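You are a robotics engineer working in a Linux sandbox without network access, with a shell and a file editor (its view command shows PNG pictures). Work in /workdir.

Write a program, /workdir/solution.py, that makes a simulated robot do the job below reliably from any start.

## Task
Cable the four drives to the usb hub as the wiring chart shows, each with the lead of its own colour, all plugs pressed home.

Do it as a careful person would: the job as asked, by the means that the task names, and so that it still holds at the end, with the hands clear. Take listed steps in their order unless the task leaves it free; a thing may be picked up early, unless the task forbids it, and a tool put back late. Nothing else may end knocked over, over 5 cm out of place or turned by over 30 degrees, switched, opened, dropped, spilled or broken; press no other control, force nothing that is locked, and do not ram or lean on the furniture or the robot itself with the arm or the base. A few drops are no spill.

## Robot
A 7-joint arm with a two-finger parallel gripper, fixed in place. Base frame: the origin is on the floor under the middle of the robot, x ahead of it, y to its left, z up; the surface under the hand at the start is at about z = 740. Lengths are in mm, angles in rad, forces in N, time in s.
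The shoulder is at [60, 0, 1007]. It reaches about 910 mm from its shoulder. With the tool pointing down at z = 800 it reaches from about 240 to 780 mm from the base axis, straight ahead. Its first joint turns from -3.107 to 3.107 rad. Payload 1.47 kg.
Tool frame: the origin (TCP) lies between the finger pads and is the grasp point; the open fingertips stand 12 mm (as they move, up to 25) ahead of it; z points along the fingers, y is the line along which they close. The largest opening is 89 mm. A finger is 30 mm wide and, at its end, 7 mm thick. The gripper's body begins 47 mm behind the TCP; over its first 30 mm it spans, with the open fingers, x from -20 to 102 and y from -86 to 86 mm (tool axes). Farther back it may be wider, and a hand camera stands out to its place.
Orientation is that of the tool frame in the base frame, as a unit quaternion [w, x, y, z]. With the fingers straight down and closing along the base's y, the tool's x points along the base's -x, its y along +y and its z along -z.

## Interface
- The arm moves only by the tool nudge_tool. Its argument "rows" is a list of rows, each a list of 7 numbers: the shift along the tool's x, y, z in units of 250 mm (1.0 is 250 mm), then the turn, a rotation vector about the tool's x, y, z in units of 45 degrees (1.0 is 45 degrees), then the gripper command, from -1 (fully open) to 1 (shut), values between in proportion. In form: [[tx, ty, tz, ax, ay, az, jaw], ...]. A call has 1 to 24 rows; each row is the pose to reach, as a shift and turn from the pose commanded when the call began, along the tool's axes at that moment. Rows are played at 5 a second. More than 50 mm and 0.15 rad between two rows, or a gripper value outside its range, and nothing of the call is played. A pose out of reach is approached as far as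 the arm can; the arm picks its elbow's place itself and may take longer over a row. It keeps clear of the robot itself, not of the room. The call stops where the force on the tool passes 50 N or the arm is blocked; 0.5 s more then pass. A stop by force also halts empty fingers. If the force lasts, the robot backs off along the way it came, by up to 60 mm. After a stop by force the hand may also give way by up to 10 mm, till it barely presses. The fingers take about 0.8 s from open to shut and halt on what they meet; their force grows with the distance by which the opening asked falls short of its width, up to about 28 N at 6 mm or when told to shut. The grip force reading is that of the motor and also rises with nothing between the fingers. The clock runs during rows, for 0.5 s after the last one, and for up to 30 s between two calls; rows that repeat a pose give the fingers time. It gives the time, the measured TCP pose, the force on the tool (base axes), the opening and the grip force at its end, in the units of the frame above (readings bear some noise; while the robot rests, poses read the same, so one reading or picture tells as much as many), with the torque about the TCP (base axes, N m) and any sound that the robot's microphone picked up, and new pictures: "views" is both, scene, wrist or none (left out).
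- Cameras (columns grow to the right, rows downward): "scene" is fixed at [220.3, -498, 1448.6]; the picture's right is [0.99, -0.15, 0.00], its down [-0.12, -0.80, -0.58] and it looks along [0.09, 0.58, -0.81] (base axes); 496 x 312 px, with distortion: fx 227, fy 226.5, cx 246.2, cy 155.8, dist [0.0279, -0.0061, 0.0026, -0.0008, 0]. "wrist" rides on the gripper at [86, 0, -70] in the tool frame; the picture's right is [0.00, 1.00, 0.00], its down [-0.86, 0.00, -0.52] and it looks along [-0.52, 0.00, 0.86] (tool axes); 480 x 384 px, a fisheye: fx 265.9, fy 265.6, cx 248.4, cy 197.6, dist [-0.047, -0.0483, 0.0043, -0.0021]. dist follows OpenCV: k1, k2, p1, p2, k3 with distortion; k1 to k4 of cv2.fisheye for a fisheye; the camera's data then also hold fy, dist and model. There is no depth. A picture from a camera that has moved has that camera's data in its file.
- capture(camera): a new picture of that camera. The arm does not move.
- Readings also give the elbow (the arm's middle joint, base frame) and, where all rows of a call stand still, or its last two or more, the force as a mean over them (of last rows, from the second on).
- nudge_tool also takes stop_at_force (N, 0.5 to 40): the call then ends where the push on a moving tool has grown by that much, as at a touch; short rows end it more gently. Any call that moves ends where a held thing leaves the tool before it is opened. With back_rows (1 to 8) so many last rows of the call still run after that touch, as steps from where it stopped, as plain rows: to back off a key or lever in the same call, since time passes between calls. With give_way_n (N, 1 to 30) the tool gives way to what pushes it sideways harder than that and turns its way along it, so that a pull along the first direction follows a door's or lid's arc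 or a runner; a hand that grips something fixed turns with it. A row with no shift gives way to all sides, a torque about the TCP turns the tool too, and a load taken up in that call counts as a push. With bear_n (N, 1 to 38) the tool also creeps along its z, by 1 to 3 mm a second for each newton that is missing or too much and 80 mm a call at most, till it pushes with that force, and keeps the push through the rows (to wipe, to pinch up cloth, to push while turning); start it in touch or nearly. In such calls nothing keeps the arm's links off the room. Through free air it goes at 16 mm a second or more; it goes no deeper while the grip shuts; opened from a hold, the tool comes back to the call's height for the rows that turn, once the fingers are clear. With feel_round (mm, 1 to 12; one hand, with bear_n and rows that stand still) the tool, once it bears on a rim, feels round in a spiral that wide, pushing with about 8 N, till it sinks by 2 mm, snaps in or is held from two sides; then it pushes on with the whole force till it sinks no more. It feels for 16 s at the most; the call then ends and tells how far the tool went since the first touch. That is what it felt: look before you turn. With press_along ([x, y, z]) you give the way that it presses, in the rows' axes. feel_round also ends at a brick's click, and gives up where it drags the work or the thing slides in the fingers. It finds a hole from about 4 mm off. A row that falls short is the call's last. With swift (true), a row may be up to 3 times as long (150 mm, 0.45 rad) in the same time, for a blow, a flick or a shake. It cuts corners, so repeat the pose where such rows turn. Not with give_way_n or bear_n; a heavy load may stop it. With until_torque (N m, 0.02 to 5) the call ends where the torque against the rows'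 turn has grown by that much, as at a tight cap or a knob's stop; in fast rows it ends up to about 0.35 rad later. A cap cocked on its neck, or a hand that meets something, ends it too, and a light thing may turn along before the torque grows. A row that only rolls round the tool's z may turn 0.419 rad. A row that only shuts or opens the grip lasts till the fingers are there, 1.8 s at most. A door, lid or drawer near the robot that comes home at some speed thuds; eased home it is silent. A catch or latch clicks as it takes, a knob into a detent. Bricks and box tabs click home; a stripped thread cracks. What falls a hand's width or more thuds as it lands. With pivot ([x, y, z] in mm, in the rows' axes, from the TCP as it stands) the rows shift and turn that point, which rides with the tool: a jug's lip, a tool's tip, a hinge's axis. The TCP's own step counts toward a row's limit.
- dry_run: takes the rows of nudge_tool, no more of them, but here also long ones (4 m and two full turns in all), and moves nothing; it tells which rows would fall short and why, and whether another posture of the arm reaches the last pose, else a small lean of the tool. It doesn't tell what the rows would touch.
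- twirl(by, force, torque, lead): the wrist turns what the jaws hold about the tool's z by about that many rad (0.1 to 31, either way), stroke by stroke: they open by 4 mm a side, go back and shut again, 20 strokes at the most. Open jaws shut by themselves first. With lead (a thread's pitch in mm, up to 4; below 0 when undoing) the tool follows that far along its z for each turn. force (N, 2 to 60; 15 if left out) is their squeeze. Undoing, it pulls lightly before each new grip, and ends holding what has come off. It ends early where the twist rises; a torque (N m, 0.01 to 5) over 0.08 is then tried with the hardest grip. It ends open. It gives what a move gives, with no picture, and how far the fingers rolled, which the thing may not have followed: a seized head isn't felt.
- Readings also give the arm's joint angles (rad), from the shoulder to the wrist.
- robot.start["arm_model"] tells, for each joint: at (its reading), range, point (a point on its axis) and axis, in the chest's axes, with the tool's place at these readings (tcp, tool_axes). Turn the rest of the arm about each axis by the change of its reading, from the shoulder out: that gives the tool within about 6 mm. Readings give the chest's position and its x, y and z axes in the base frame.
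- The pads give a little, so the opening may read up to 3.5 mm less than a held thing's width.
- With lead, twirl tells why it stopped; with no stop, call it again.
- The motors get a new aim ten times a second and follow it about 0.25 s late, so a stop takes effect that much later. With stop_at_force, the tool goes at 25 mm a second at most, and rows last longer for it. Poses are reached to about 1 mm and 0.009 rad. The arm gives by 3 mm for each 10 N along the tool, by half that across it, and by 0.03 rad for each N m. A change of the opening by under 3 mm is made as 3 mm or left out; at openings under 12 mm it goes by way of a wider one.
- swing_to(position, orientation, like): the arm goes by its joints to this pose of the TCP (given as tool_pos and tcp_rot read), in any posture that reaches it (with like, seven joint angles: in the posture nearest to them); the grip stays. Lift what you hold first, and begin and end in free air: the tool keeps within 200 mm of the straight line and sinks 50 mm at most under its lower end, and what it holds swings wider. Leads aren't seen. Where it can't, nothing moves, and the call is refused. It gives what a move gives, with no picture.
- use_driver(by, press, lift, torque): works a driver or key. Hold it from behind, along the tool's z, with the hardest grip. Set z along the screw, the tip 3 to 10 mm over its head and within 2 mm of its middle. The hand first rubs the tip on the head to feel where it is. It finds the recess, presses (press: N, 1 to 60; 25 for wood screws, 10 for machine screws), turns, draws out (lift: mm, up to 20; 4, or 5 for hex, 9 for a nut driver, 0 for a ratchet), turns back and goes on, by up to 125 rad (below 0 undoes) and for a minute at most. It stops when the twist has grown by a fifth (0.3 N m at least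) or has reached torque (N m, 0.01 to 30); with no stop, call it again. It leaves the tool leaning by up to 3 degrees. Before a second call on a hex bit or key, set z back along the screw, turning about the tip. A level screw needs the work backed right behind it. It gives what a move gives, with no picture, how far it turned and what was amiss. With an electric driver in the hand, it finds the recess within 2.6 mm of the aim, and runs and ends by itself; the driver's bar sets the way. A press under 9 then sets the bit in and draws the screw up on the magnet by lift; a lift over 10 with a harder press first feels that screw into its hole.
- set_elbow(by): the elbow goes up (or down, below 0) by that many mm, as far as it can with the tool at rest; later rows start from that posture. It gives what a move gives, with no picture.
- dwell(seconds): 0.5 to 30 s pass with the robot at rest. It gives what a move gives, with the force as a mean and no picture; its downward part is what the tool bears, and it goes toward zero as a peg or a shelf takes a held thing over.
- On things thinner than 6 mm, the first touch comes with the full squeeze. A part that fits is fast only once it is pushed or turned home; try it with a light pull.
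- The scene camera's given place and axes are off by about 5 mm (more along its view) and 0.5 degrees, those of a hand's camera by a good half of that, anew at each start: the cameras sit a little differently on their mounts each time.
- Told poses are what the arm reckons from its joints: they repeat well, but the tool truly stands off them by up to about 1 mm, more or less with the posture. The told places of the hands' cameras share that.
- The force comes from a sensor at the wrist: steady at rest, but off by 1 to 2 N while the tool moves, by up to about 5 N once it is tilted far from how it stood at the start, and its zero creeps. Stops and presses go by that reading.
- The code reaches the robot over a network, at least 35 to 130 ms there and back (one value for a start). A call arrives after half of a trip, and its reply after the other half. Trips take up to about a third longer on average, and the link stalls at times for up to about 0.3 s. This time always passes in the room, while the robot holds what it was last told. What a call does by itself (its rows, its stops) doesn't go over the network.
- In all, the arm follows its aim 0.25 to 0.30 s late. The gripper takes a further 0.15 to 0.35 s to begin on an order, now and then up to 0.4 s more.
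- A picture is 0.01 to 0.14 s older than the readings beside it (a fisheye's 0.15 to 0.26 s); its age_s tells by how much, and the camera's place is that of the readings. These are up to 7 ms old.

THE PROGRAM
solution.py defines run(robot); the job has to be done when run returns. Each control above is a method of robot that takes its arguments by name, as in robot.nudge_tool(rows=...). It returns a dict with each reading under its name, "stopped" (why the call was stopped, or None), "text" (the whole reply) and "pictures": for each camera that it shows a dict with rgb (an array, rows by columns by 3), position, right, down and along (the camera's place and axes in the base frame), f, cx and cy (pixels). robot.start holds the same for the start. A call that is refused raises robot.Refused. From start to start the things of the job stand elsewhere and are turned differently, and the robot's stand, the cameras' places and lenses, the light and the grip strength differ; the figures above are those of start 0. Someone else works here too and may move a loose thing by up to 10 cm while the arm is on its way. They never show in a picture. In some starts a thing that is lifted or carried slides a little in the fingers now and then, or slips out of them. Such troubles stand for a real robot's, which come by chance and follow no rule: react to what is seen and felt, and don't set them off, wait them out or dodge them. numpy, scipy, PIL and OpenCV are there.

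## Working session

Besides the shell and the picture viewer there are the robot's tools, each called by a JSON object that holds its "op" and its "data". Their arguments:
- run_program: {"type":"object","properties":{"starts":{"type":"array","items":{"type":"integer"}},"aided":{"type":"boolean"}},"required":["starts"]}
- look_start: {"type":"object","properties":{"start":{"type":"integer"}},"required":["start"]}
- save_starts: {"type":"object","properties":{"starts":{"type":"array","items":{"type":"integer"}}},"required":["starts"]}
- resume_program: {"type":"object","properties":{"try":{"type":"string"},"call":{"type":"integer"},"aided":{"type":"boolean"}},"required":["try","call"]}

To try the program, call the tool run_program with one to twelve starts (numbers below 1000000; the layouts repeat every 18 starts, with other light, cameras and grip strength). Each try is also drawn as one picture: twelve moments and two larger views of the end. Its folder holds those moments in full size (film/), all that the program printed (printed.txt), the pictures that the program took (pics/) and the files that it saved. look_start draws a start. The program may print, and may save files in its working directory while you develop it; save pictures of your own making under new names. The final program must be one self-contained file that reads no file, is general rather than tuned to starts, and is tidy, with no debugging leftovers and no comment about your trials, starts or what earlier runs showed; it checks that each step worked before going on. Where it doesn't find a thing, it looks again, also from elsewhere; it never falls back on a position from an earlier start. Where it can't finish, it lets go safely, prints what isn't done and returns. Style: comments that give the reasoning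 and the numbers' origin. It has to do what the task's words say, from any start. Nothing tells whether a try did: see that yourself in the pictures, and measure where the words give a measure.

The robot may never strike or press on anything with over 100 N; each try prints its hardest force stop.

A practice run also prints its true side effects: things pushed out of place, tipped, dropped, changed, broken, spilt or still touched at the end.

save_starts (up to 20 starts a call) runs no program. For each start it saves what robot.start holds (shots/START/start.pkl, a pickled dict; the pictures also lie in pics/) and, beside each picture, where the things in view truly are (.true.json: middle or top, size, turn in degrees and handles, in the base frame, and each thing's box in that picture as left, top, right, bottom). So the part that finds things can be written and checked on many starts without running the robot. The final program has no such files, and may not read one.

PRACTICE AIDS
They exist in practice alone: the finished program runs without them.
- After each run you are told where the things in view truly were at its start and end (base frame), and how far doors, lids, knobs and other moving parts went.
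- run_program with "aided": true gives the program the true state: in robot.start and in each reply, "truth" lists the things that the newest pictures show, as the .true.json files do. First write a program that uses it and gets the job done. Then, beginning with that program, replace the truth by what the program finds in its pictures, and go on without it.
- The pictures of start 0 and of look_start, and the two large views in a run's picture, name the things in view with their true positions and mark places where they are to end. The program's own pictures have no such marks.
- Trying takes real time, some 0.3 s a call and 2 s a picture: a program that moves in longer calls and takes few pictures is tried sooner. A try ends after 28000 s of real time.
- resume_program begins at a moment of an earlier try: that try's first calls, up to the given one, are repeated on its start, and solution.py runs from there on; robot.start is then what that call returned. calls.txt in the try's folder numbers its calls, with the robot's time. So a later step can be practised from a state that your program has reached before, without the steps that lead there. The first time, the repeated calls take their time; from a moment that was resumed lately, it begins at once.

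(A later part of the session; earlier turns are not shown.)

```bash
cd /workdir && wc -l src/*.py && cat src/a_head.py && cat dev/build.sh
```

```text
   167 src/a_head.py
   221 src/b_view.py
   417 src/c_bench.py
   173 src/d_arm.py
   392 src/e_plan.py
   465 src/f_job.py
  1835 total
"""Cable four drives to a USB hub as the wiring chart shows."""
import collections
import dataclasses
import itertools

import cv2
import numpy as np
from scipy.optimize import least_squares
from scipy.sparse.csgraph import minimum_spanning_tree, shortest_path
from scipy.spatial import cKDTree, distance_matrix
from scipy.spatial.transform import Rotation
from scipy.special import erf

UP = np.array([0.0, 0.0, 1.0])
COLOURS = ("red", "yellow", "green", "blue")

# Sizes of the things (mm), measured in close pictures and by touch.
TABLE_Z = 740.0                             # as told; refined from the ports' height
HUB_SIZE = (176.0, 90.0, 48.0)
HUB_MIDDLE = 4.5                            # the hub's middle lies so far behind its ports
DRIVE_SIZE = (21.0, 112.0, 90.0)            # the height is that over the table
RACK_SIZE = (176.0, 124.0, 40.0)
BANK_MIDDLE = 32.3                          # the drives' middle lies so far behind their ports
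PORT_X = np.array([-63.0, -21.0, 21.0, 63.0])   # same pitch on the hub and on the bank
DIGIT_Y, DIGIT_HEIGHT = -26.0, 14.5         # the numbers printed before the hub's ports
# White print at each port (a number, a drive's label): how far behind it, and half its field's size.
PRINT = {"hub": (DIGIT_Y, 10, 10), "bank": (54.5, 8, 27)}
SHELL, BODY, NECK = 10.0, 24.0, 10.0        # a plug's three stiff parts, from its tip
PLUG_LENGTH = SHELL + BODY + NECK
PLUG_WIDTH, PLUG_THICK, NECK_WIDTH = 16.0, 9.0, 6.0
# A plug's axes start at its tip: x is the way it points, y its width, z its thickness.
PLUG_MIDDLE = np.array([-SHELL - BODY / 2, 0.0, 0.0])
PLUG_TAIL = np.array([-PLUG_LENGTH, 0.0, 0.0])
CABLE_RADIUS = 2.0
CABLE_REACH = 215.0                         # of its 290 mm, what is left between two tight bends
# A lead with one plug in a port has dragged the other to so far off, with its tail raised by this angle.
LANDING = {"hub": (240.0, 0.3), "bank": (195.0, 0.45)}
HANG = 450.0                                # held so high, a lead hangs clear of the table and the hub
CABLE_TOP = 210.0                           # how high over the table a plugged lead can arch

# The hand, in tool axes.
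FINGER_TIP, FINGER_HALF = 24.8, 15.0        # fingertips at small openings; half a finger's width
FULL_GAP = 89.0
GRASP_PLAY = 12.0                           # the fingers come down so much wider than the plug
TIP_CLEARANCE = 0.7                         # and shut so far over the table
CABLE_GAP = 20.0                            # their opening for a cable, whose place is less sure
CAMERA_AT = np.array([86.0, 0.0, -70.0])
HOVER = 20.0                                # a plug is brought so far over its port, then let down by feel
FINE = 0.5                                  # mm between samples where a place has to be exact
GIVE = 0.7                                  # mm that the aim must go on for each N of push


class Trouble(Exception):
    """A step did not work; the text says what was seen or felt."""


# ---------------------------------------------------------------- geometry

def unit(v):
    v = np.asarray(v, float)
    return v / (np.linalg.norm(v, axis=-1, keepdims=True) + 1e-12)


def turn(rotation_vector):
    return Rotation.from_rotvec(rotation_vector).as_matrix()


def level(heading):
    return np.array([np.cos(heading), np.sin(heading), 0.0])


def heading_of(v):
    return float(np.arctan2(v[1], v[0]))


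def wrap(angle):
    return (angle + np.pi) % (2 * np.pi) - np.pi


def crossing(a, b, c, d):
    """Whether the lines a-b and c-d cross, seen from above."""
    return bool(np.cross(b - a, c - a)[2] * np.cross(b - a, d - a)[2] < 0 > np.cross(d - c, a - c)[2] * np.cross(d - c, b - c)[2])


def leaning(heading, lean):
    """Tool axes with the camera toward `heading`, the fingers `lean` degrees from down toward it."""
    ahead, a = level(heading), np.radians(lean)
    x, z = ahead * np.cos(a) + UP * np.sin(a), ahead * np.sin(a) - UP * np.cos(a)
    return np.column_stack([x, np.cross(z, x), z])


class Pose:
    """A place p and axes R (its columns x, y, z)."""

    def __init__(self, p, R):
        self.p, self.R = np.array(p, float), np.array(R, float)
        self.x, self.y, self.z = self.R.T

    @staticmethod
    def flat(p, heading):
        return Pose(p, np.column_stack([level(heading), level(heading + np.pi / 2), UP]))

    def at(self, local):
        return np.asarray(local, float) @ self.R.T + self.p

    def local(self, points):
        return (np.asarray(points, float) - self.p) @ self.R

    def shifted(self, by):
        return Pose(self.p + by, self.R)

    def turned(self, rotation_vector, about):
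        R = turn(rotation_vector)
        return Pose(about + R @ (self.p - about), R @ self.R)

    def inverse(self):
        return Pose(-self.R.T @ self.p, self.R.T)

    def __matmul__(self, other):
        return Pose(self.at(other.p), self.R @ other.R)


class Box:
    """The space from `low` to `high` in the axes of `pose`."""

    def __init__(self, low, high, pose=Pose(np.zeros(3), np.eye(3))):
        self.low, self.high, self.pose = np.array(low, float), np.array(high, float), pose

    def distance(self, points):
        """Signed: below zero inside."""
        local = self.pose.local(points)
        out = np.maximum(self.low - local, local - self.high)
        most = np.maximum(np.maximum(out[..., 0], out[..., 1]), out[..., 2])
        out = np.maximum(out, 0)
        return np.sqrt(np.einsum("...i,...i", out, out)) + np.minimum(most, 0)

    def corners(self):
        return self.pose.at(list(itertools.product(*zip(self.low, self.high))))

    def range_from(self, eye, rays, grown):
        """How far each ray goes till it meets the box, made larger by `grown` (inf: it misses)."""
        start, way = self.pose.local(eye), (rays @ self.pose.R).T + 1e-12
        a, b = (self.low - grown - start)[:, None] / way, (self.high + grown - start)[:, None] / way
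        enter, leave = np.minimum(a, b).max(axis=0), np.maximum(a, b).min(axis=0)
        return np.where((enter < leave) & (enter > 0), enter, np.inf)


PLUG_BODY = Box((-SHELL - BODY, -PLUG_WIDTH / 2, -PLUG_THICK / 2), (-SHELL, PLUG_WIDTH / 2, PLUG_THICK / 2))
PLUG_CORNERS = np.vstack([PLUG_BODY.corners(), Box((-SHELL, -6, -2.25), (0, 6, 2.25)).corners()])


def hand_balls(gap):
    """The hand as balls (x, y, z, radius) in tool axes; the first FINGER_BALLS are the fingers."""
    def pair(xs, y, zs, radius):
        return [(x, side * y, z, radius) for x in xs for z in zs for side in (-1, 1)]

    return np.array(pair((-11.5, -4, 4, 11.5), gap / 2 + 3.5, (21.3, 13), 3.5)
                    + pair((-9, 0, 9), gap / 2 + 6, (2, -9), 6.5)
                    + pair((-7, 7), gap / 2 + 12, (-21,), 11) + pair((-6, 6), gap / 2 + 26, (-38,), 12)   # knuckles
                    + pair((-12, 12), 46, (-55,), 8) + pair((0,), 14, (-67,), 21) + pair((0,), 40, (-67,), 21)
                    + pair((0,), 24, (-110,), 38) + [(0, 0, z, 43) for z in (-155, -200, -245)]          # wrist
                    + pair((86,), 10, (-72,), 21) + [(65, 0, -110, 16), (-48, 0, -100, 15)])             # camera, connector


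FINGER_BALLS = 28


#!/bin/bash
# dev/build.sh [extra.py]: dev build with logging;  dev/build.sh final: clean build
cd /workdir
if [ "$1" = final ]; then cat src/*.py | grep -v 'DBG' > solution.py; else cat src/*.py $1 dev/devtail.py > solution.py; fi
python3 -m py_compile solution.py && wc -l solution.py
```

```bash
cd /workdir && cat src/d_arm.py
```

```text
# ---------------------------------------------------------------- the arm

class Stand:
    """A pose of the hand, with the arm's posture for it and how risky it is."""

    def __init__(self, pose, posture, cost=0.0):
        self.pose, self.posture, self.cost = pose, posture, cost


class Kinematics:
    """The told arm model, for many postures at once. It chooses postures and foresees the way
    between them; the robot's own, finer model then meets the poses."""

    def __init__(self, start):
        model = start["arm_model"]
        chest = Pose(start["chest position"], np.transpose(start["chest axes"]))
        self.rest, self.range = np.array(model["at"]), np.array(model["range"])
        self.points, self.axes = chest.at(model["point"]), unit(model["axis"]) @ chest.R.T
        self.tool = chest @ Pose(model["tcp"], np.transpose(model["tool_axes"]))
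        self.shoulder = self.points[0]
        self.crosses = [np.cross(np.eye(3), axis) for axis in self.axes]

    def forward(self, q):
        """TCP, tool axes, joint points and joint axes for each row of joint angles."""
        R, shift = np.tile(np.eye(3), (len(q), 1, 1)), np.zeros((len(q), 3))
        points, axes = [], []
        for point, axis, cross, angle in zip(self.points, self.axes, self.crosses, (q - self.rest).T):
            points.append(R @ point + shift)
            axes.append(R @ axis)
            angle = angle[:, None, None]
            R = R @ (np.eye(3) + np.sin(angle) * cross + (1 - np.cos(angle)) * (cross @ cross))
            shift = points[-1] - R @ point
        return R @ self.tool.p + shift, R @ self.tool.R, np.stack(points, 1), np.stack(axes, 1)

    def solve(self, p, R, q, rounds=45):
        """Damped least squares from q. The spare joint keeps the elbow up, the wrist unflipped
        and all joints off their ends. Gives the postures and whether each is good."""
        q = np.array(q, float)
        for i in range(rounds):
            now_p, now_R, points, axes = self.forward(q)
            error = np.hstack([(p - now_p) / 300, Rotation.from_matrix(R @ now_R.transpose(0, 2, 1)).as_rotvec()])
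            Jt = np.concatenate([np.cross(axes, now_p[:, None] - points) / 300, axes], axis=2)
            J = Jt.transpose(0, 2, 1)
            wish = 0.8 * (np.clip(q, self.range[:, 0] + 0.45, self.range[:, 1] - 0.45) - q)
            wish = (wish - q * [0, 0, 0.12, 0, 0.08, 0, 0]) * (i < rounds - 8)
            rest = error[..., None] - J @ wish[..., None]
            step = wish + (Jt @ np.linalg.solve(J @ Jt + 2e-3 * np.eye(6), rest))[..., 0]
            q += step * np.minimum(1, 0.35 / (np.abs(step).max(axis=1, keepdims=True) + 1e-9))
        inside = ((q > self.range[:, 0] + 0.15) & (q < self.range[:, 1] - 0.15)).all(axis=1)
        # The elbow must be neither stretched nor folded up.
        return q, inside & (np.linalg.norm(error, axis=1) < 0.005) & (q[:, 3] > 0.75) & (q[:, 3] < 2.95)

    def postures(self, poses):
        """The best posture for each pose and how awkward it is (inf where there is none)."""
        p, R = np.array([pose.p for pose in poses]), np.array([pose.R for pose in poses])
        bearing = np.arctan2(*(p - self.shoulder).T[1::-1])
        roll = wrap(bearing - np.arctan2(R[:, 0, 1], -R[:, 1, 1]))
        seeds = np.tile([0, 0.1, 0, 2.0, 0, 0.9, 0], (len(p), 1))
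        seeds[:, 0], seeds[:, 6] = bearing, roll
        # With the camera toward the robot the last joint is near one end or the other: try both.
        twice = np.flatnonzero(np.abs(roll) > 2.4)
        other = seeds[twice]
        other[:, 6] -= 2 * np.pi * np.sign(other[:, 6])
        which = np.r_[np.arange(len(p)), twice]
        q, good = self.solve(p[which], R[which], np.vstack([seeds, other]))
        tight = np.abs(np.clip(q, self.range[:, 0] + 0.45, self.range[:, 1] - 0.45) - q).sum(axis=1)
        elbow = np.abs(np.clip(q[:, 3], 1.2, 2.5) - q[:, 3])
        backward = np.maximum(-0.5 - q[:, 1], 0)    # the robot shuns an elbow far behind the shoulder
        cost = np.where(good, 0.5 * q[:, 2] ** 2 + 0.3 * q[:, 4] ** 2 + 4 * tight + 3 * elbow + 4 * backward, np.inf)
        for k, i in enumerate(twice, len(p)):
            if cost[k] < cost[i]:
                q[i], cost[i] = q[k], cost[k]
        return q[:len(p)], cost[:len(p)]

    def stations(self, start, end, stride, depth=3):
        """Stands after `start` up to `end`, so close together that going by the joints keeps the TCP
        within 12 mm of the straight line, and that no joint turns by more than `stride` at a time."""
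        between, middle = (start.posture + end.posture)[None] / 2, (start.pose.p + end.pose.p) / 2
        p, R, _, _ = self.forward(between)
        if depth == 0 or np.linalg.norm((p[0] - middle) * [1, 1, 1.5]) < 12 and np.abs(end.posture - start.posture).max() < stride:
            return [end]
        q, good = self.solve(middle[None], R, between, rounds=8)
        if not good[0]:
            return [end]
        halt = Stand(Pose(middle, R[0]), q[0])
        return self.stations(start, halt, stride, depth - 1) + self.stations(halt, end, stride, depth - 1)


class Arm:
    """The robot's controls in base-frame terms, with its newest readings. Rows count from the
    pose last commanded, `aim`, which under load lies well beyond the measured `pose`."""

    def __init__(self, robot):
        self.robot = robot
        self.jaw = -1.0
        self.snapped = self.popped = False          # a plug was heard to go home, to come out
        self._read(robot.start, None)

    def _read(self, reply, aim):
        w, *xyz = reply["tcp_rot"]
        self.pose = Pose(reply["tool_pos"], Rotation.from_quat([*xyz, w]).as_matrix())
        self.aim = self.pose if aim is None or reply["stopped"] else aim
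        self.joints = np.array(reply["joint angles"])
        self.force = np.array(reply["force"])
        self.gap = reply["finger_gap"]
        heard = str(reply.get("heard"))
        self.snapped |= "snap" in heard or "click" in heard
        self.popped |= "pop" in heard
        return reply["stopped"]

    def _call(self, control, aim, **arguments):
        try:
            return self._read(control(**arguments), aim)
        except self.robot.Refused as refusal:
            raise Trouble(f"the robot refused a move: {refusal}") from None

    def follow(self, poses, **options):
        """One row for each pose; gives why the call was stopped, or None."""
        steps = [self.aim.inverse() @ pose for pose in poses]
        rows = [np.r_[step.p / 250, Rotation.from_matrix(step.R).as_rotvec() / (np.pi / 4), self.jaw].tolist()
                for step in steps]
        return self._call(self.robot.nudge_tool, poses[-1], rows=rows, **options)

    def move(self, goal, step=20.0, **options):
        """A straight move in rows of `step` mm."""
        shift, twist = goal.p - self.aim.p, Rotation.from_matrix(goal.R @ self.aim.R.T).as_rotvec()
        count = int(np.clip(np.ceil(max(np.linalg.norm(shift) / step, np.linalg.norm(twist) / 0.11)), 1, 24))
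        return self.follow([Pose(self.aim.p + share * shift, turn(share * twist) @ self.aim.R)
                            for share in np.arange(1, count + 1) / count], **options)

    def shift(self, by, step=20.0, **options):
        return self.move(self.aim.shifted(by), step, **options)

    def reach(self, goal):
        """A short move, with a correction where the joints' friction leaves the tool off the goal."""
        self.move(goal, step=8)
        for _ in range(2):
            if np.linalg.norm(self.pose.p - goal.p) > 0.5:
                self.shift(0.5 * (goal.p - self.pose.p))

    def touch(self, by, step=1.2):
        """Creep till something is felt; gives whether it was."""
        return bool(self.shift(by, step, stop_at_force=2))

    def push(self, force, free, line):
        """Push down in steps, up to `force` over the reading `free`, till a snap is heard. The arm
        gives sideways too, so each step steers the tool back under the point `line`. Gives whether
        the push stayed straight: a plug that buckles thrusts sideways and pries the fingers open."""
        gap = self.gap
        for _ in range(14):
            load = self.force - free
            missing = force - load[2]
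            if np.hypot(*load[:2]) > 4 + 0.1 * load[2] or abs(self.gap - gap) > 0.8 or (line - self.pose.p)[2] > SHELL + 4:
                return False
            if self.snapped or missing < 1.5:
                return True
            if self.shift([*np.clip(0.6 * (line - self.pose.p)[:2], -1, 1), -min(4, GIVE * missing)], step=1.5):
                return False
        return True

    def ease(self):
        """Stop pushing."""
        self.move(self.pose, step=8)

    def swing(self, goal, posture):
        x, y, z, w = Rotation.from_matrix(goal.R).as_quat().tolist()
        return self._call(self.robot.swing_to, goal, position=goal.p.tolist(), orientation=[w, x, y, z], like=posture.tolist())

    def grip(self, gap):
        self.jaw = float(np.clip(1 - 2 * gap / FULL_GAP, -1, 1))
        return self.follow([self.aim] * 2)
```

```bash
cd /workdir && cat src/e_plan.py
```

```text
# ---------------------------------------------------------------- planning

class Hold:
    """One way of holding a plug. `tool` is the hand's pose in the plug's axes. `roll` (quarter
    turns) picks the face that the hand comes from, and the fingers lean toward the tip by `lean`
    degrees. They take either the body, with their lowest corner level with its far face, or the
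    neck, with that corner `depth` past the axis. The body slips at about 27 N, which some ports
    need and more; held by the neck, the plug bears on the fingers with its shoulders."""

    def __init__(self, lean, depth, camera_ahead, roll):
        self.lean, self.by_neck, self.camera_ahead, self.roll = lean, depth is not None, camera_ahead, roll
        self.width, height = (PLUG_THICK, PLUG_WIDTH) if roll % 2 else (PLUG_WIDTH, PLUG_THICK)
        self.opening = self.width + GRASP_PLAY
        along, rise = FINGER_HALF * np.cos(np.radians(lean)), FINGER_HALF * abs(np.sin(np.radians(lean)))
        self.cost = 0.01 * abs(lean - 50) + roll % 2
        if not camera_ahead:                        # it sees the plug from behind, the worse the more it leans
            self.cost += 1 + 0.08 * max(lean, 0)
        if self.by_neck:
            def front(level_):                      # how far the fingertips reach forward up to a level
                return along * min((level_ + depth) / (rise + 1e-9) - 1, 1)

            self.width, back = NECK_WIDTH, SHELL + BODY + 1.5 + front(height / 2)
            self.contact = PLUG_LENGTH - back + front(0)
            self.cost += 0.2 * (NECK - self.contact) + 1.5 * (lean == 0)     # held square, the plug tilts most easily
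        else:
            # The lowest corner is on the body, and the shell stays free to enter a port.
            back = max(SHELL + 1 + along, 28 - along) if lean >= 0 else 16 + along
            depth, self.contact = height / 2 - TIP_CLEARANCE, BODY
            self.cost += 3
        R = leaning(0, lean) if camera_ahead else leaning(np.pi, -lean)
        fingertips = np.array([-back, 0, rise - depth])
        self.tool = Pose(np.zeros(3), turn([roll * np.pi / 2, 0, 0])) @ Pose(fingertips - FINGER_TIP * R[:, 2], R)
        self.plug = self.tool.inverse()
        self.name = f"{'N' if self.by_neck else 'B'}{lean}/{depth:.0f}{'a' if camera_ahead else 'b'}{roll}"   # DBG
    def __repr__(self): return self.name   # DBG


# Lean and depth: the deeper holds of the neck are for a plug whose cable has raised its tail.
HOLD_SHAPES = ([(lean, None) for lean in (-40, -20, 0, 15, 30, 40, 50)]
               + [(0, 3.8), (45, 3.8), (52, 3.8), (58, 3.8), (48, 8), (58, 8), (68, 8),
                  (15, 12), (22, 15), (30, 17.5), (38, 19.5), (45, 21), (60, 23.5)])
HOLDS = [hold for hold in (Hold(*shape, camera_ahead, roll) for shape in HOLD_SHAPES
                           for camera_ahead in (True, False) for roll in range(4)) if hold.contact > 3.4]
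# A first plug's way down to its port: how far inside the free plug's landing place, how high over
# the table, and its dip. The free plug hangs 300 mm lower and 80 mm farther out. It stands on its
# tip at the second halt; the last 60 mm topple it and drag it onto its flat face.
LAYING = ((20, 380, 0.5), (20, 295, 0.7), (120, 200, 1.0))


@dataclasses.dataclass
class Step:
    """Take `plug` in `hold` at the stand `grasp` to the stand `goal`: its port in the row `name`, or
    without one a place on the table. A lead's first plug leaves the other end lying in the direction
    `away` from its port. Without a plug, the lead is fetched by its cable."""
    cost: float
    colour: int
    plug: Pose = None
    hold: Hold = None
    grasp: Stand = None
    goal: Stand = None
    name: str = None
    away: np.ndarray = None


def cheapest(options):
    """The stand or step of least cost; None if none is possible."""
    return min((option for option in options if option and np.isfinite(option.cost)), key=lambda option: option.cost, default=None)


def stand_off(tool, distance=55):
    """Where the hand comes from to take a plug."""
    return tool.shifted(unit(UP - 2 * tool.z) * distance)


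def jaws(tool, gap):
    """The ends of the fingers and the space between them."""
    return Box((-FINGER_HALF, -gap / 2 - 7, -20), (FINGER_HALF, gap / 2 + 7, FINGER_TIP), tool)


def bend_of(plug):
    """Where the stiff cable can first be taken as bent."""
    return plug.at(PLUG_TAIL - [25, 0, 0])


class Planner:
    """Weighs poses and ways by how near they bring the arm to what is on the bench."""

    def __init__(self, kinematics, bench):
        self.kinematics, self.bench = kinematics, bench
        self.dice = np.random.default_rng(0)

    def _balls(self, postures, gap):
        """The hand's, wrist's and forearm's balls from the TCP, for each posture, and their radii."""
        p, R, joints, _ = self.kinematics.forward(postures)
        hand = hand_balls(gap)
        links = np.stack([joints[:, 5] + share * (joints[:, 3] - joints[:, 5]) for share in (0, 0.3, 0.6, 1)], axis=1)
        return (np.concatenate([hand[:, :3] @ R.transpose(0, 2, 1), links - p[:, None]], axis=1),
                np.r_[hand[:, 3], 60, 60, 70, 70])

    def _gaps(self, centres, radii):
        """How far balls are from solid things, from the table and from cables."""
        cables = cKDTree(np.vstack(self.bench.cables)).query(centres, distance_upper_bound=70)[0]
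        return self.bench.room(centres) - radii, centres[..., 2] - self.bench.table - radii, cables - radii

    def weigh(self, poses, gap, cable_cost=0.006):
        """A Stand for each pose; its cost is infinite where the arm cannot be there."""
        if not poses:
            return []
        postures, cost = self.kinematics.postures(poses)
        offsets, radii = self._balls(postures, gap)
        solid, table, cable = self._gaps(np.array([pose.p for pose in poses])[:, None] + offsets, radii)
        fingers = np.minimum(solid, table + 5)[:, :FINGER_BALLS].min(axis=1)    # they may touch the table
        rest = np.minimum(solid, table)[:, FINGER_BALLS:].min(axis=1)
        cost += 0.3 * np.maximum(4 - fingers, 0) + 0.1 * np.maximum(15 - rest, 0)
        cost += cable_cost * np.maximum(6 - cable[:, FINGER_BALLS:], 0).sum(axis=1)
        cost[(fingers < -0.5) | (rest < 4)] = np.inf
        return [Stand(*entry) for entry in zip(poses, postures, cost)]

    def pick(self, poses, gap, extra_costs, limit=np.inf):
        """The best Stand for one of several poses that would all serve."""
        stands = self.weigh(poses, gap, 0.03)
        for stand, extra in zip(stands, extra_costs):
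            stand.cost += extra
        best = cheapest(stands)
        if not best or best.cost > limit:
            raise Trouble("a pose is out of reach")
        return best

    def beside(self, stand, pose):
        """The Stand for a pose near that of `stand`."""
        postures, _ = self.kinematics.solve(pose.p[None], pose.R[None], stand.posture[None], rounds=12)
        return Stand(pose, postures[0])

    def grasps(self, plug, colour, present=True):
        """{hold: stand} for the holds in which a plug can be taken. Unless that is its `present` place,
        its own cable will lie otherwise than now."""
        holds = [hold for hold in HOLDS if (plug @ hold.tool).z[2] < -0.2 and abs((plug @ hold.tool).y[2]) < 0.75
                 and self.headroom(plug @ hold.tool, hold.opening, plug) > (-0.5 if hold.by_neck else -5)]
        own, cable = Box((-PLUG_LENGTH - 60, -15, -15), (5, 15, 15), plug), self.bench.cables[colour][:None if present else 0]
        strays = np.vstack([cable[own.distance(cable) > 0], self.bench.other_cables(colour)])
        near = cKDTree(cable[np.linalg.norm(cable - plug.p, axis=1) < 190])     # a push on this part tilts the plug
        found = {}
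        for gap in sorted({hold.opening for hold in holds}):
            kind, balls = [hold for hold in holds if hold.opening == gap], hand_balls(gap)[FINGER_BALLS:]
            tools = [self.off_ground(plug @ hold.tool, gap, plug) for hold in kind]
            stands = self.weigh(tools + [stand_off(tool) for tool in tools], gap, 0.02)
            for hold, stand, before in zip(kind, stands, stands[len(kind):]):
                pinched = min(0.3 * np.sum(jaws(stand.pose, gap).distance(strays) < CABLE_RADIUS), 4)
                pushed = np.clip(np.max(balls[:, 3] + CABLE_RADIUS - near.query(stand.pose.at(balls[:, :3]))[0]), 0, 12)
                raised = (stand.pose.p - (plug @ hold.tool).p)[2]
                stand.cost = max(stand.cost, before.cost) + pinched + 0.35 * pushed + 0.5 * raised
                if np.isfinite(stand.cost):
                    found[hold] = stand
        return found

    def off_ground(self, tool, gap, plug):
        """The pose, raised as far as is needed to keep the fingers off what lies under the plug."""
        return tool.shifted(UP * max(0, TIP_CLEARANCE - self.headroom(tool, gap, plug)))

    def headroom(self, tool, gap, plug):
        return jaws(tool, gap).corners()[:, 2].min() - self.bench.ground(plug.p)

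    def winding(self, start, end, hold, anchor):
        """The cost of how far the cable, which runs to `anchor`, is wound round the hand once the
        plug has been carried from one stand to another."""
        sides = self.kinematics.forward(np.linspace(start.posture, end.posture, 8))[1][:, :, 1]
        backs = np.cross(sides, UP if hold.camera_ahead else -UP)
        leads = (anchor - np.linspace(start.pose.p, end.pose.p, 8)) * [1, 1, 0]
        angle = abs(np.unwrap(np.arctan2((leads * sides).sum(axis=1), (leads * backs).sum(axis=1)))[-1])
        return 0.3 * angle + 2 * max(0, angle - 1.7) ** 2

    def seatings(self, colour, name, ways, holds):
        """Steps, so far without a grasp, that set a plug into its port in a row."""
        pairs = list(itertools.product(holds, ways))
        tools = [standing(self.bench.port(colour, name), way).shifted(-UP * SHELL) @ hold.tool for hold, way in pairs]
        return [Step(hold.cost + stand.cost, colour, hold=hold, goal=Stand(stand.pose.shifted(UP * SHELL), stand.posture), name=name)
                for (hold, _), stand in zip(pairs, self.weigh(tools, 12)) if stand.pose.z[2] < 0.05 and np.isfinite(stand.cost)]

    def next_seatings(self, colour):
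        """The seatings for a lead's next plug. Those of a first plug also bear the cost of what they
        leave to do: the hand leans to one side of the bench and the free end lies on the other."""
        names = self.bench.open_ports(colour)
        seconds = [self.seatings(colour, name, (1, -1), HOLDS) for name in names]
        if len(names) == 1:
            return seconds[0]
        holds = [hold for hold in HOLDS if hold.by_neck and hold.camera_ahead and hold.lean >= 45 and not hold.roll]
        firsts = []
        for (name, later), side in itertools.product(zip(names, seconds[::-1]), (1, -1)):
            cost, free = min(self.landings(colour, name, side), key=lambda landing: landing[0])
            second = self.insertion(later, self.grasps(free, colour, False), bend_of(standing(self.bench.port(colour, name))))
            away = level(heading_of(free.x))
            DBG2('   first', COLOURS[colour], name, side, round(cost, 1), away @ self.bench.site.R, second and (round(second.cost, 1), second.hold))
            firsts += [dataclasses.replace(step, cost=step.cost + cost + (second.cost if second else 12), away=away)
                       for step in self.seatings(colour, name, [-side], holds)]
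        return firsts

    def landed(self, colour, name, away):
        """How the free plug lies when its lead arches from its port in a row in the direction `away`."""
        distance, dip = LANDING[name]
        plug = plug_at(self.bench.port(colour, name).p + distance * away, heading_of(away), dip)
        return plug.shifted(UP * (self.bench.table - lowest(plug)))

    def landings(self, colour, name, side):
        """(cost, pose) on one side for the free plug of a lead that is plugged into a row. They lie
        beside the hub, where the table is clear. Straight along the row the cable is not twisted."""
        bench, others = self.bench, cKDTree(self.bench.other_cables(colour)[:, :2])
        port = bench.port(colour, name)
        arches = [[bench.port(c, name).p for name in bench.rows] for c in range(4) if not bench.open_ports(c)]
        for y in range(-60, 61, 30):
            skew = (y - bench.site.local(port.p)[1]) / LANDING[name][0]
            away = bench.site.R @ unit([side * np.sqrt(max(1 - skew ** 2, 0.1)), skew, 0])
            plug = self.landed(colour, name, away)
            place = plug.at(PLUG_MIDDLE)
            trail = np.linspace(port.p + 30 * away, place, 30)
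            squeeze = min([np.hypot(*(trail - end).T[:2]).min() for arch in arches for end in arch], default=99)
            yield (4 * skew ** 2 + 0.08 * max(0, 90 - bench.room(place + UP * 20)) + 0.05 * max(0, 40 - others.query(place[:2])[0])
                   + 0.15 * max(0, 15 - squeeze) + 4 * sum(crossing(port.p, place, *arch) for arch in arches)), plug

    def insertion(self, seatings, grasps, anchor):
        """The best Step that joins one of the grasps to one of the seatings, or None."""
        steps = [dataclasses.replace(step, cost=step.cost + grasps[step.hold].cost, grasp=grasps[step.hold])
                 for step in seatings if step.hold in grasps]
        for step in steps:
            if step.away is None:
                step.cost += self.winding(step.grasp, step.goal, step.hold, anchor)
            else:                                   # it is turned away from the robot as it is lifted; then the lead hangs free
                step.cost += 1 - (step.grasp.pose @ step.hold.plug).x @ self.bench.site.y
        return cheapest(steps)

    def twists(self, tool, port):
        """The angles, smallest first, by which there is room to turn the hand about a port."""
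        angles = [side * 0.12 * count for count in (1, 2, 3) for side in (1, -1)]
        stands = self.weigh([tool.turned(UP * angle, port.p) for angle in angles], NECK_WIDTH)
        return [0] + [angle for angle, stand in zip(angles, stands) if np.isfinite(stand.cost)]

    def halts(self, step):
        """The stands by which a plug is carried. With a first plug the lead is lifted till it hangs,
        taken round the front of the hub, and let down so that its free end falls outward. A second
        plug goes over the lead's fixed end, so that the cable is not wound round other leads."""
        site, fixed = self.bench.site, self.bench.fixed_end(step.colour)

        def halt(place, heading, dip):
            changes = list(itertools.product((0, -40, 40), (0, -0.4, 0.4), (0, -0.35, 0.35)))
            return self.pick([plug_at(place + UP * rise, heading + turned, dip + dipped) @ step.hold.tool for rise, turned, dipped in changes],
                             NECK_WIDTH, np.abs(changes) @ [0.02, 2, 1])

        if step.away is not None:
            foot = np.array([*self.landed(step.colour, step.name, step.away).at(PLUG_MIDDLE)[:2], self.bench.table])
            inward, x = heading_of(-step.away), site.local(step.plug.p)[0]
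            sides = [np.sign(x), -np.sign(x)] if x * (step.away @ site.x) < 0 else [np.sign(x)]
            return ([halt(site.at([200 * side, 10, HANG]), heading_of(site.y), 0.45) for side in sides]
                    + [halt(foot - step.away * inside + UP * height, inward, dip) for inside, height, dip in LAYING])
        if not fixed or not step.name:
            return []
        posture = 0.6 * step.grasp.posture + 0.4 * step.goal.posture
        R = self.kinematics.forward(posture[None])[1][0]
        tail = bend_of(fixed) + UP * 150 + 60 * unit((step.plug.p - fixed.p) * [1, 1, 0])
        return [self.beside(Stand(None, posture), Pose(tail - R @ bend_of(step.hold.plug), R))]

    def brushes(self, start, end, gap):
        """Whether the hand comes near a raised cable on the straight way between two stands."""
        offsets, radii = self._balls(np.linspace(start.posture, end.posture, 12), gap)
        points = np.vstack(self.bench.cables)
        raised = cKDTree(points[points[:, 2] > self.bench.table + 20])
        return np.min(raised.query(np.linspace(start.pose.p, end.pose.p, 12)[:, None] + offsets)[0] - radii) < 20

    def route(self, start, end, gap, hold=None, anchor=None, pull_cost=1.0):
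        """Stands that lead from `start` to `end` over two corners, which are found by trying many.
        A held plug should stay within the cable's reach of `anchor`."""
        postures = np.linspace(start.posture, end.posture, 21)
        places, axes, joints, _ = self.kinematics.forward(postures)
        wrists = joints[:, 5] - places
        offsets, radii = self._balls(postures, gap)
        keep = np.r_[0:FINGER_BALLS:3, FINGER_BALLS:len(radii)]
        offsets, radii = offsets[:, keep], radii[keep]
        if hold:
            offsets = np.concatenate([offsets, hold.plug.at([[-5, 0, 0], PLUG_MIDDLE]) @ axes.transpose(0, 2, 1)], axis=1)
            radii = np.r_[radii, 8, 9]
        ends = np.array([[*start.pose.p, 0], [*end.pose.p, 20]])        # place, and index of the posture

        def costs(corners):
            knots = np.concatenate([np.broadcast_to(ends[:1], (len(corners), 1, 4)), corners,
                                    np.broadcast_to(ends[1:], (len(corners), 1, 4))], axis=1)
            legs = np.diff(knots, axis=1)
            way = (knots[:, :-1, None] + legs[:, :, None] * np.linspace(0.125, 1, 8)[:, None]).reshape(len(knots), -1, 4)
            strides = np.repeat(np.linalg.norm(legs * [1, 1, 1, 6], axis=2), 8, axis=1) / 8
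            turned = np.rint(way[..., 3]).astype(int)
            solid, table, cable = self._gaps(way[:, :, None, :3] + offsets[turned], radii)
            room = np.minimum(solid, table).min(axis=2)
            cost = 0.3 + 0.05 * np.maximum(22 - room, 0) ** 2 + 0.03 * np.maximum(15 - cable, 0).sum(axis=2)
            stretch = np.linalg.norm(way[..., :3] + wrists[turned] - self.kinematics.shoulder, axis=2)
            cost += 0.02 * (stretch - np.clip(stretch, 200, 620)) ** 2      # beyond, the elbow is folded or straight
            cost = (cost * strides).sum(axis=1) + 500 * np.maximum(6 - room.min(axis=1), 0)
            if anchor is not None:
                lead = way[..., :3] + (axes @ bend_of(hold.plug))[turned] - anchor
                swept = self._gaps(anchor + lead[:, :, None] * np.array([0.3, 0.5, 0.7, 0.9])[:, None], 0)[2]
                cost += (0.03 * np.maximum(22 - swept, 0).sum(axis=2) * strides).sum(axis=1)
                span = np.linalg.norm(lead, axis=2)
                cost += pull_cost * np.maximum(span.max(axis=1) - np.maximum(CABLE_REACH, span[:, -1]), 0) ** 2
            return cost, room.min(axis=1)

        straight = np.linspace(*ends, 4)[1:3]
        if costs(straight[None])[0][0] < 0.3 * np.linalg.norm((ends[1] - ends[0]) * [1, 1, 1, 6]) + 5:
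            return [end]
        tries = np.array([straight] + [[[*ends[0, :2], z, 0], [*ends[1, :2], z, 20]]
                                       for z in self.bench.table + np.arange(80, 360, 30)])
        for spread in (70, 50, 30, 15):
            tries = np.concatenate([tries, tries[self.dice.integers(len(tries), size=60)]
                                    + self.dice.normal(size=(60, 2, 4)) * spread * [1, 1, 0.7, 0.1]])
            tries[..., 3] = np.sort(np.clip(np.rint(tries[..., 3]), 0, 20))
            tries = tries[np.argsort(costs(tries)[0])[:6]]
        for corners, room in zip(tries, costs(tries)[1]):
            turned = corners[:, 3].astype(int)
            solved, good = self.kinematics.solve(corners[:, :3], axes[turned], postures[turned], rounds=16)
            if good.all() and room > 0:
                DBG('  route', self.bench.site.local(corners[:, :3]).round().tolist(), turned, round(room), costs(corners[None])[0].round())
                return [Stand(Pose(p, R), q) for p, R, q in zip(corners[:, :3], axes[turned], solved)] + [end]
        raise Trouble("no free way was found for the arm")

    def resting_places(self, colour, anchor):
        """(cost, pose) of places where a plug of this lead would stay as it is laid down."""
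        for name in self.bench.rows:
            if (colour, name) in self.bench.seated:
                return [landing for side in (1, -1) for landing in self.landings(colour, name, side)]
        site, others = self.bench.site, cKDTree(self.bench.other_cables(colour)[:, :2])
        places = []
        for x, y, heading in itertools.product(range(-240, 241, 20), range(-40, 221, 20), np.radians(range(0, 360, 20))):
            if abs(x) >= 140:                       # beside the hub and the drives, where the leads lay
                plug = plug_at(site.at([x, y, PLUG_THICK / 2]), heading_of(site.x) + heading)
                reach = bend_of(plug) - anchor
                kink = abs(wrap(heading_of(plug.x) - heading_of(reach)))         # it would spring back from that
                slack = CABLE_REACH - np.linalg.norm(reach)
                if slack > 0 and kink < 1.2:
                    crowd = max(0, 40 - others.query(plug.at(PLUG_MIDDLE)[:2])[0])
                    places.append((0.08 * crowd + kink ** 2 + 0.01 * slack, plug))
        return sorted(places, key=lambda place: place[0])[:150:3]

    def staging(self, colour, seatings, grasps, anchor):
        """The best Step that lays a plug down where it can then be taken for one of the seatings, or None."""
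        holds = [hold for hold in grasps if not hold.by_neck]
        steps = []
        for cost, plug in self.resting_places(colour, anchor):
            later = self.insertion(seatings, self.grasps(plug, colour, False), anchor)
            tools = [plug @ Pose(UP * (PLUG_WIDTH - PLUG_THICK) / 2 * (hold.roll % 2), turn([-hold.roll * np.pi / 2, 0, 0]))
                     @ hold.tool for hold in holds if later]
            steps += [Step(cost + later.cost + grasps[hold].cost + stand.cost + 0.01 * abs(hold.lean)
                           + self.winding(grasps[hold], stand, hold, anchor), colour, hold=hold, grasp=grasps[hold], goal=stand)
                      for hold, stand in zip(holds, self.weigh(tools, PLUG_WIDTH + GRASP_PLAY)) if np.isfinite(stand.cost)]
        return cheapest(steps)

    def cable_pieces(self, colour, root):
        """(place, direction, length of cable from `root`) for clear, fairly level pieces of a lead."""
        cable, places, tangents = self.bench.cables[colour], [root], [UP]
        for point in cable:
            patch = cable[np.linalg.norm(cable - point, axis=1) < 12]
            place = patch.mean(axis=0)
            if len(patch) >= 10 and np.linalg.norm(places - place, axis=1).min() > 10:
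                _, spread, axes = np.linalg.svd(patch - place, full_matrices=False)
                if spread[1] < 0.5 * spread[0]:
                    places.append(place)
                    tangents.append(axes[0])
        lengths, before = shortest_path(minimum_spanning_tree(distance_matrix(places, places)), directed=False,
                                        indices=0, return_predecessors=True)
        return [(place, tangent * np.sign(tangent @ (place - places[i])), length)
                for place, tangent, length, i in zip(places, tangents, lengths, before) if abs(tangent[2]) < 0.75]

    def fetching(self, colour):
        """How to draw a lead out to the side by its cable: the stands at which the hand pinches it,
        passes over the bench, and lets go."""
        bench, site, fixed = self.bench, self.bench.site, self.bench.fixed_end(colour)
        root = fixed.at(PLUG_TAIL) if fixed else site.at([0, 90, 50])
        ways = []
        for (place, tangent, length), side, ahead in itertools.product(self.cable_pieces(colour, root), (1, -1), (1, -1)):
            radius = min(0.8 * length, CABLE_REACH) if fixed else CABLE_REACH
            goal = root + side * radius * site.x
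            R = leaning(heading_of(ahead * tangent), 0)
            pinch = self.off_ground(Pose(place + UP * (FINGER_TIP - 10), R), CABLE_GAP, Pose(place, R))
            cost = (0.05 * max(0, 210 - abs(site.local(goal)[0])) + 0.01 * np.linalg.norm(goal - place) + 2 * self.dice.random()
                    + np.sum(jaws(pinch, CABLE_GAP).distance(bench.other_cables(colour)) < CABLE_RADIUS))
            top = root + UP * radius if fixed else (place + goal) / 2 + UP * 150
            if radius > 80:
                ways.append((cost, pinch, top, Pose(goal + UP * 20, leaning(heading_of(ahead * side * site.x), 0))))
        plans = [(cost + start.cost + end.cost + 0.5 * np.abs(start.posture - end.posture).max(), start, top, end)
                 for (cost, _, top, _), start, end in zip(ways, *(self.weigh([way[k] for way in ways], CABLE_GAP) for k in (1, 3)))]
        cost, start, top, end = min(plans, key=lambda plan: plan[0], default=[np.inf] * 4)
        if cost > 15:                               # as where another lead lies between the fingers
            raise Trouble(f"the {COLOURS[colour]} lead cannot be taken")
        halfway = (start.posture + end.posture) / 2
        DBG('FETCH', COLOURS[colour], round(cost, 1), site.local(start.pose.p), site.local(end.pose.p))
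        return start, self.beside(Stand(None, halfway), Pose(top + UP * 15, self.kinematics.forward(halfway[None])[1][0])), end
```

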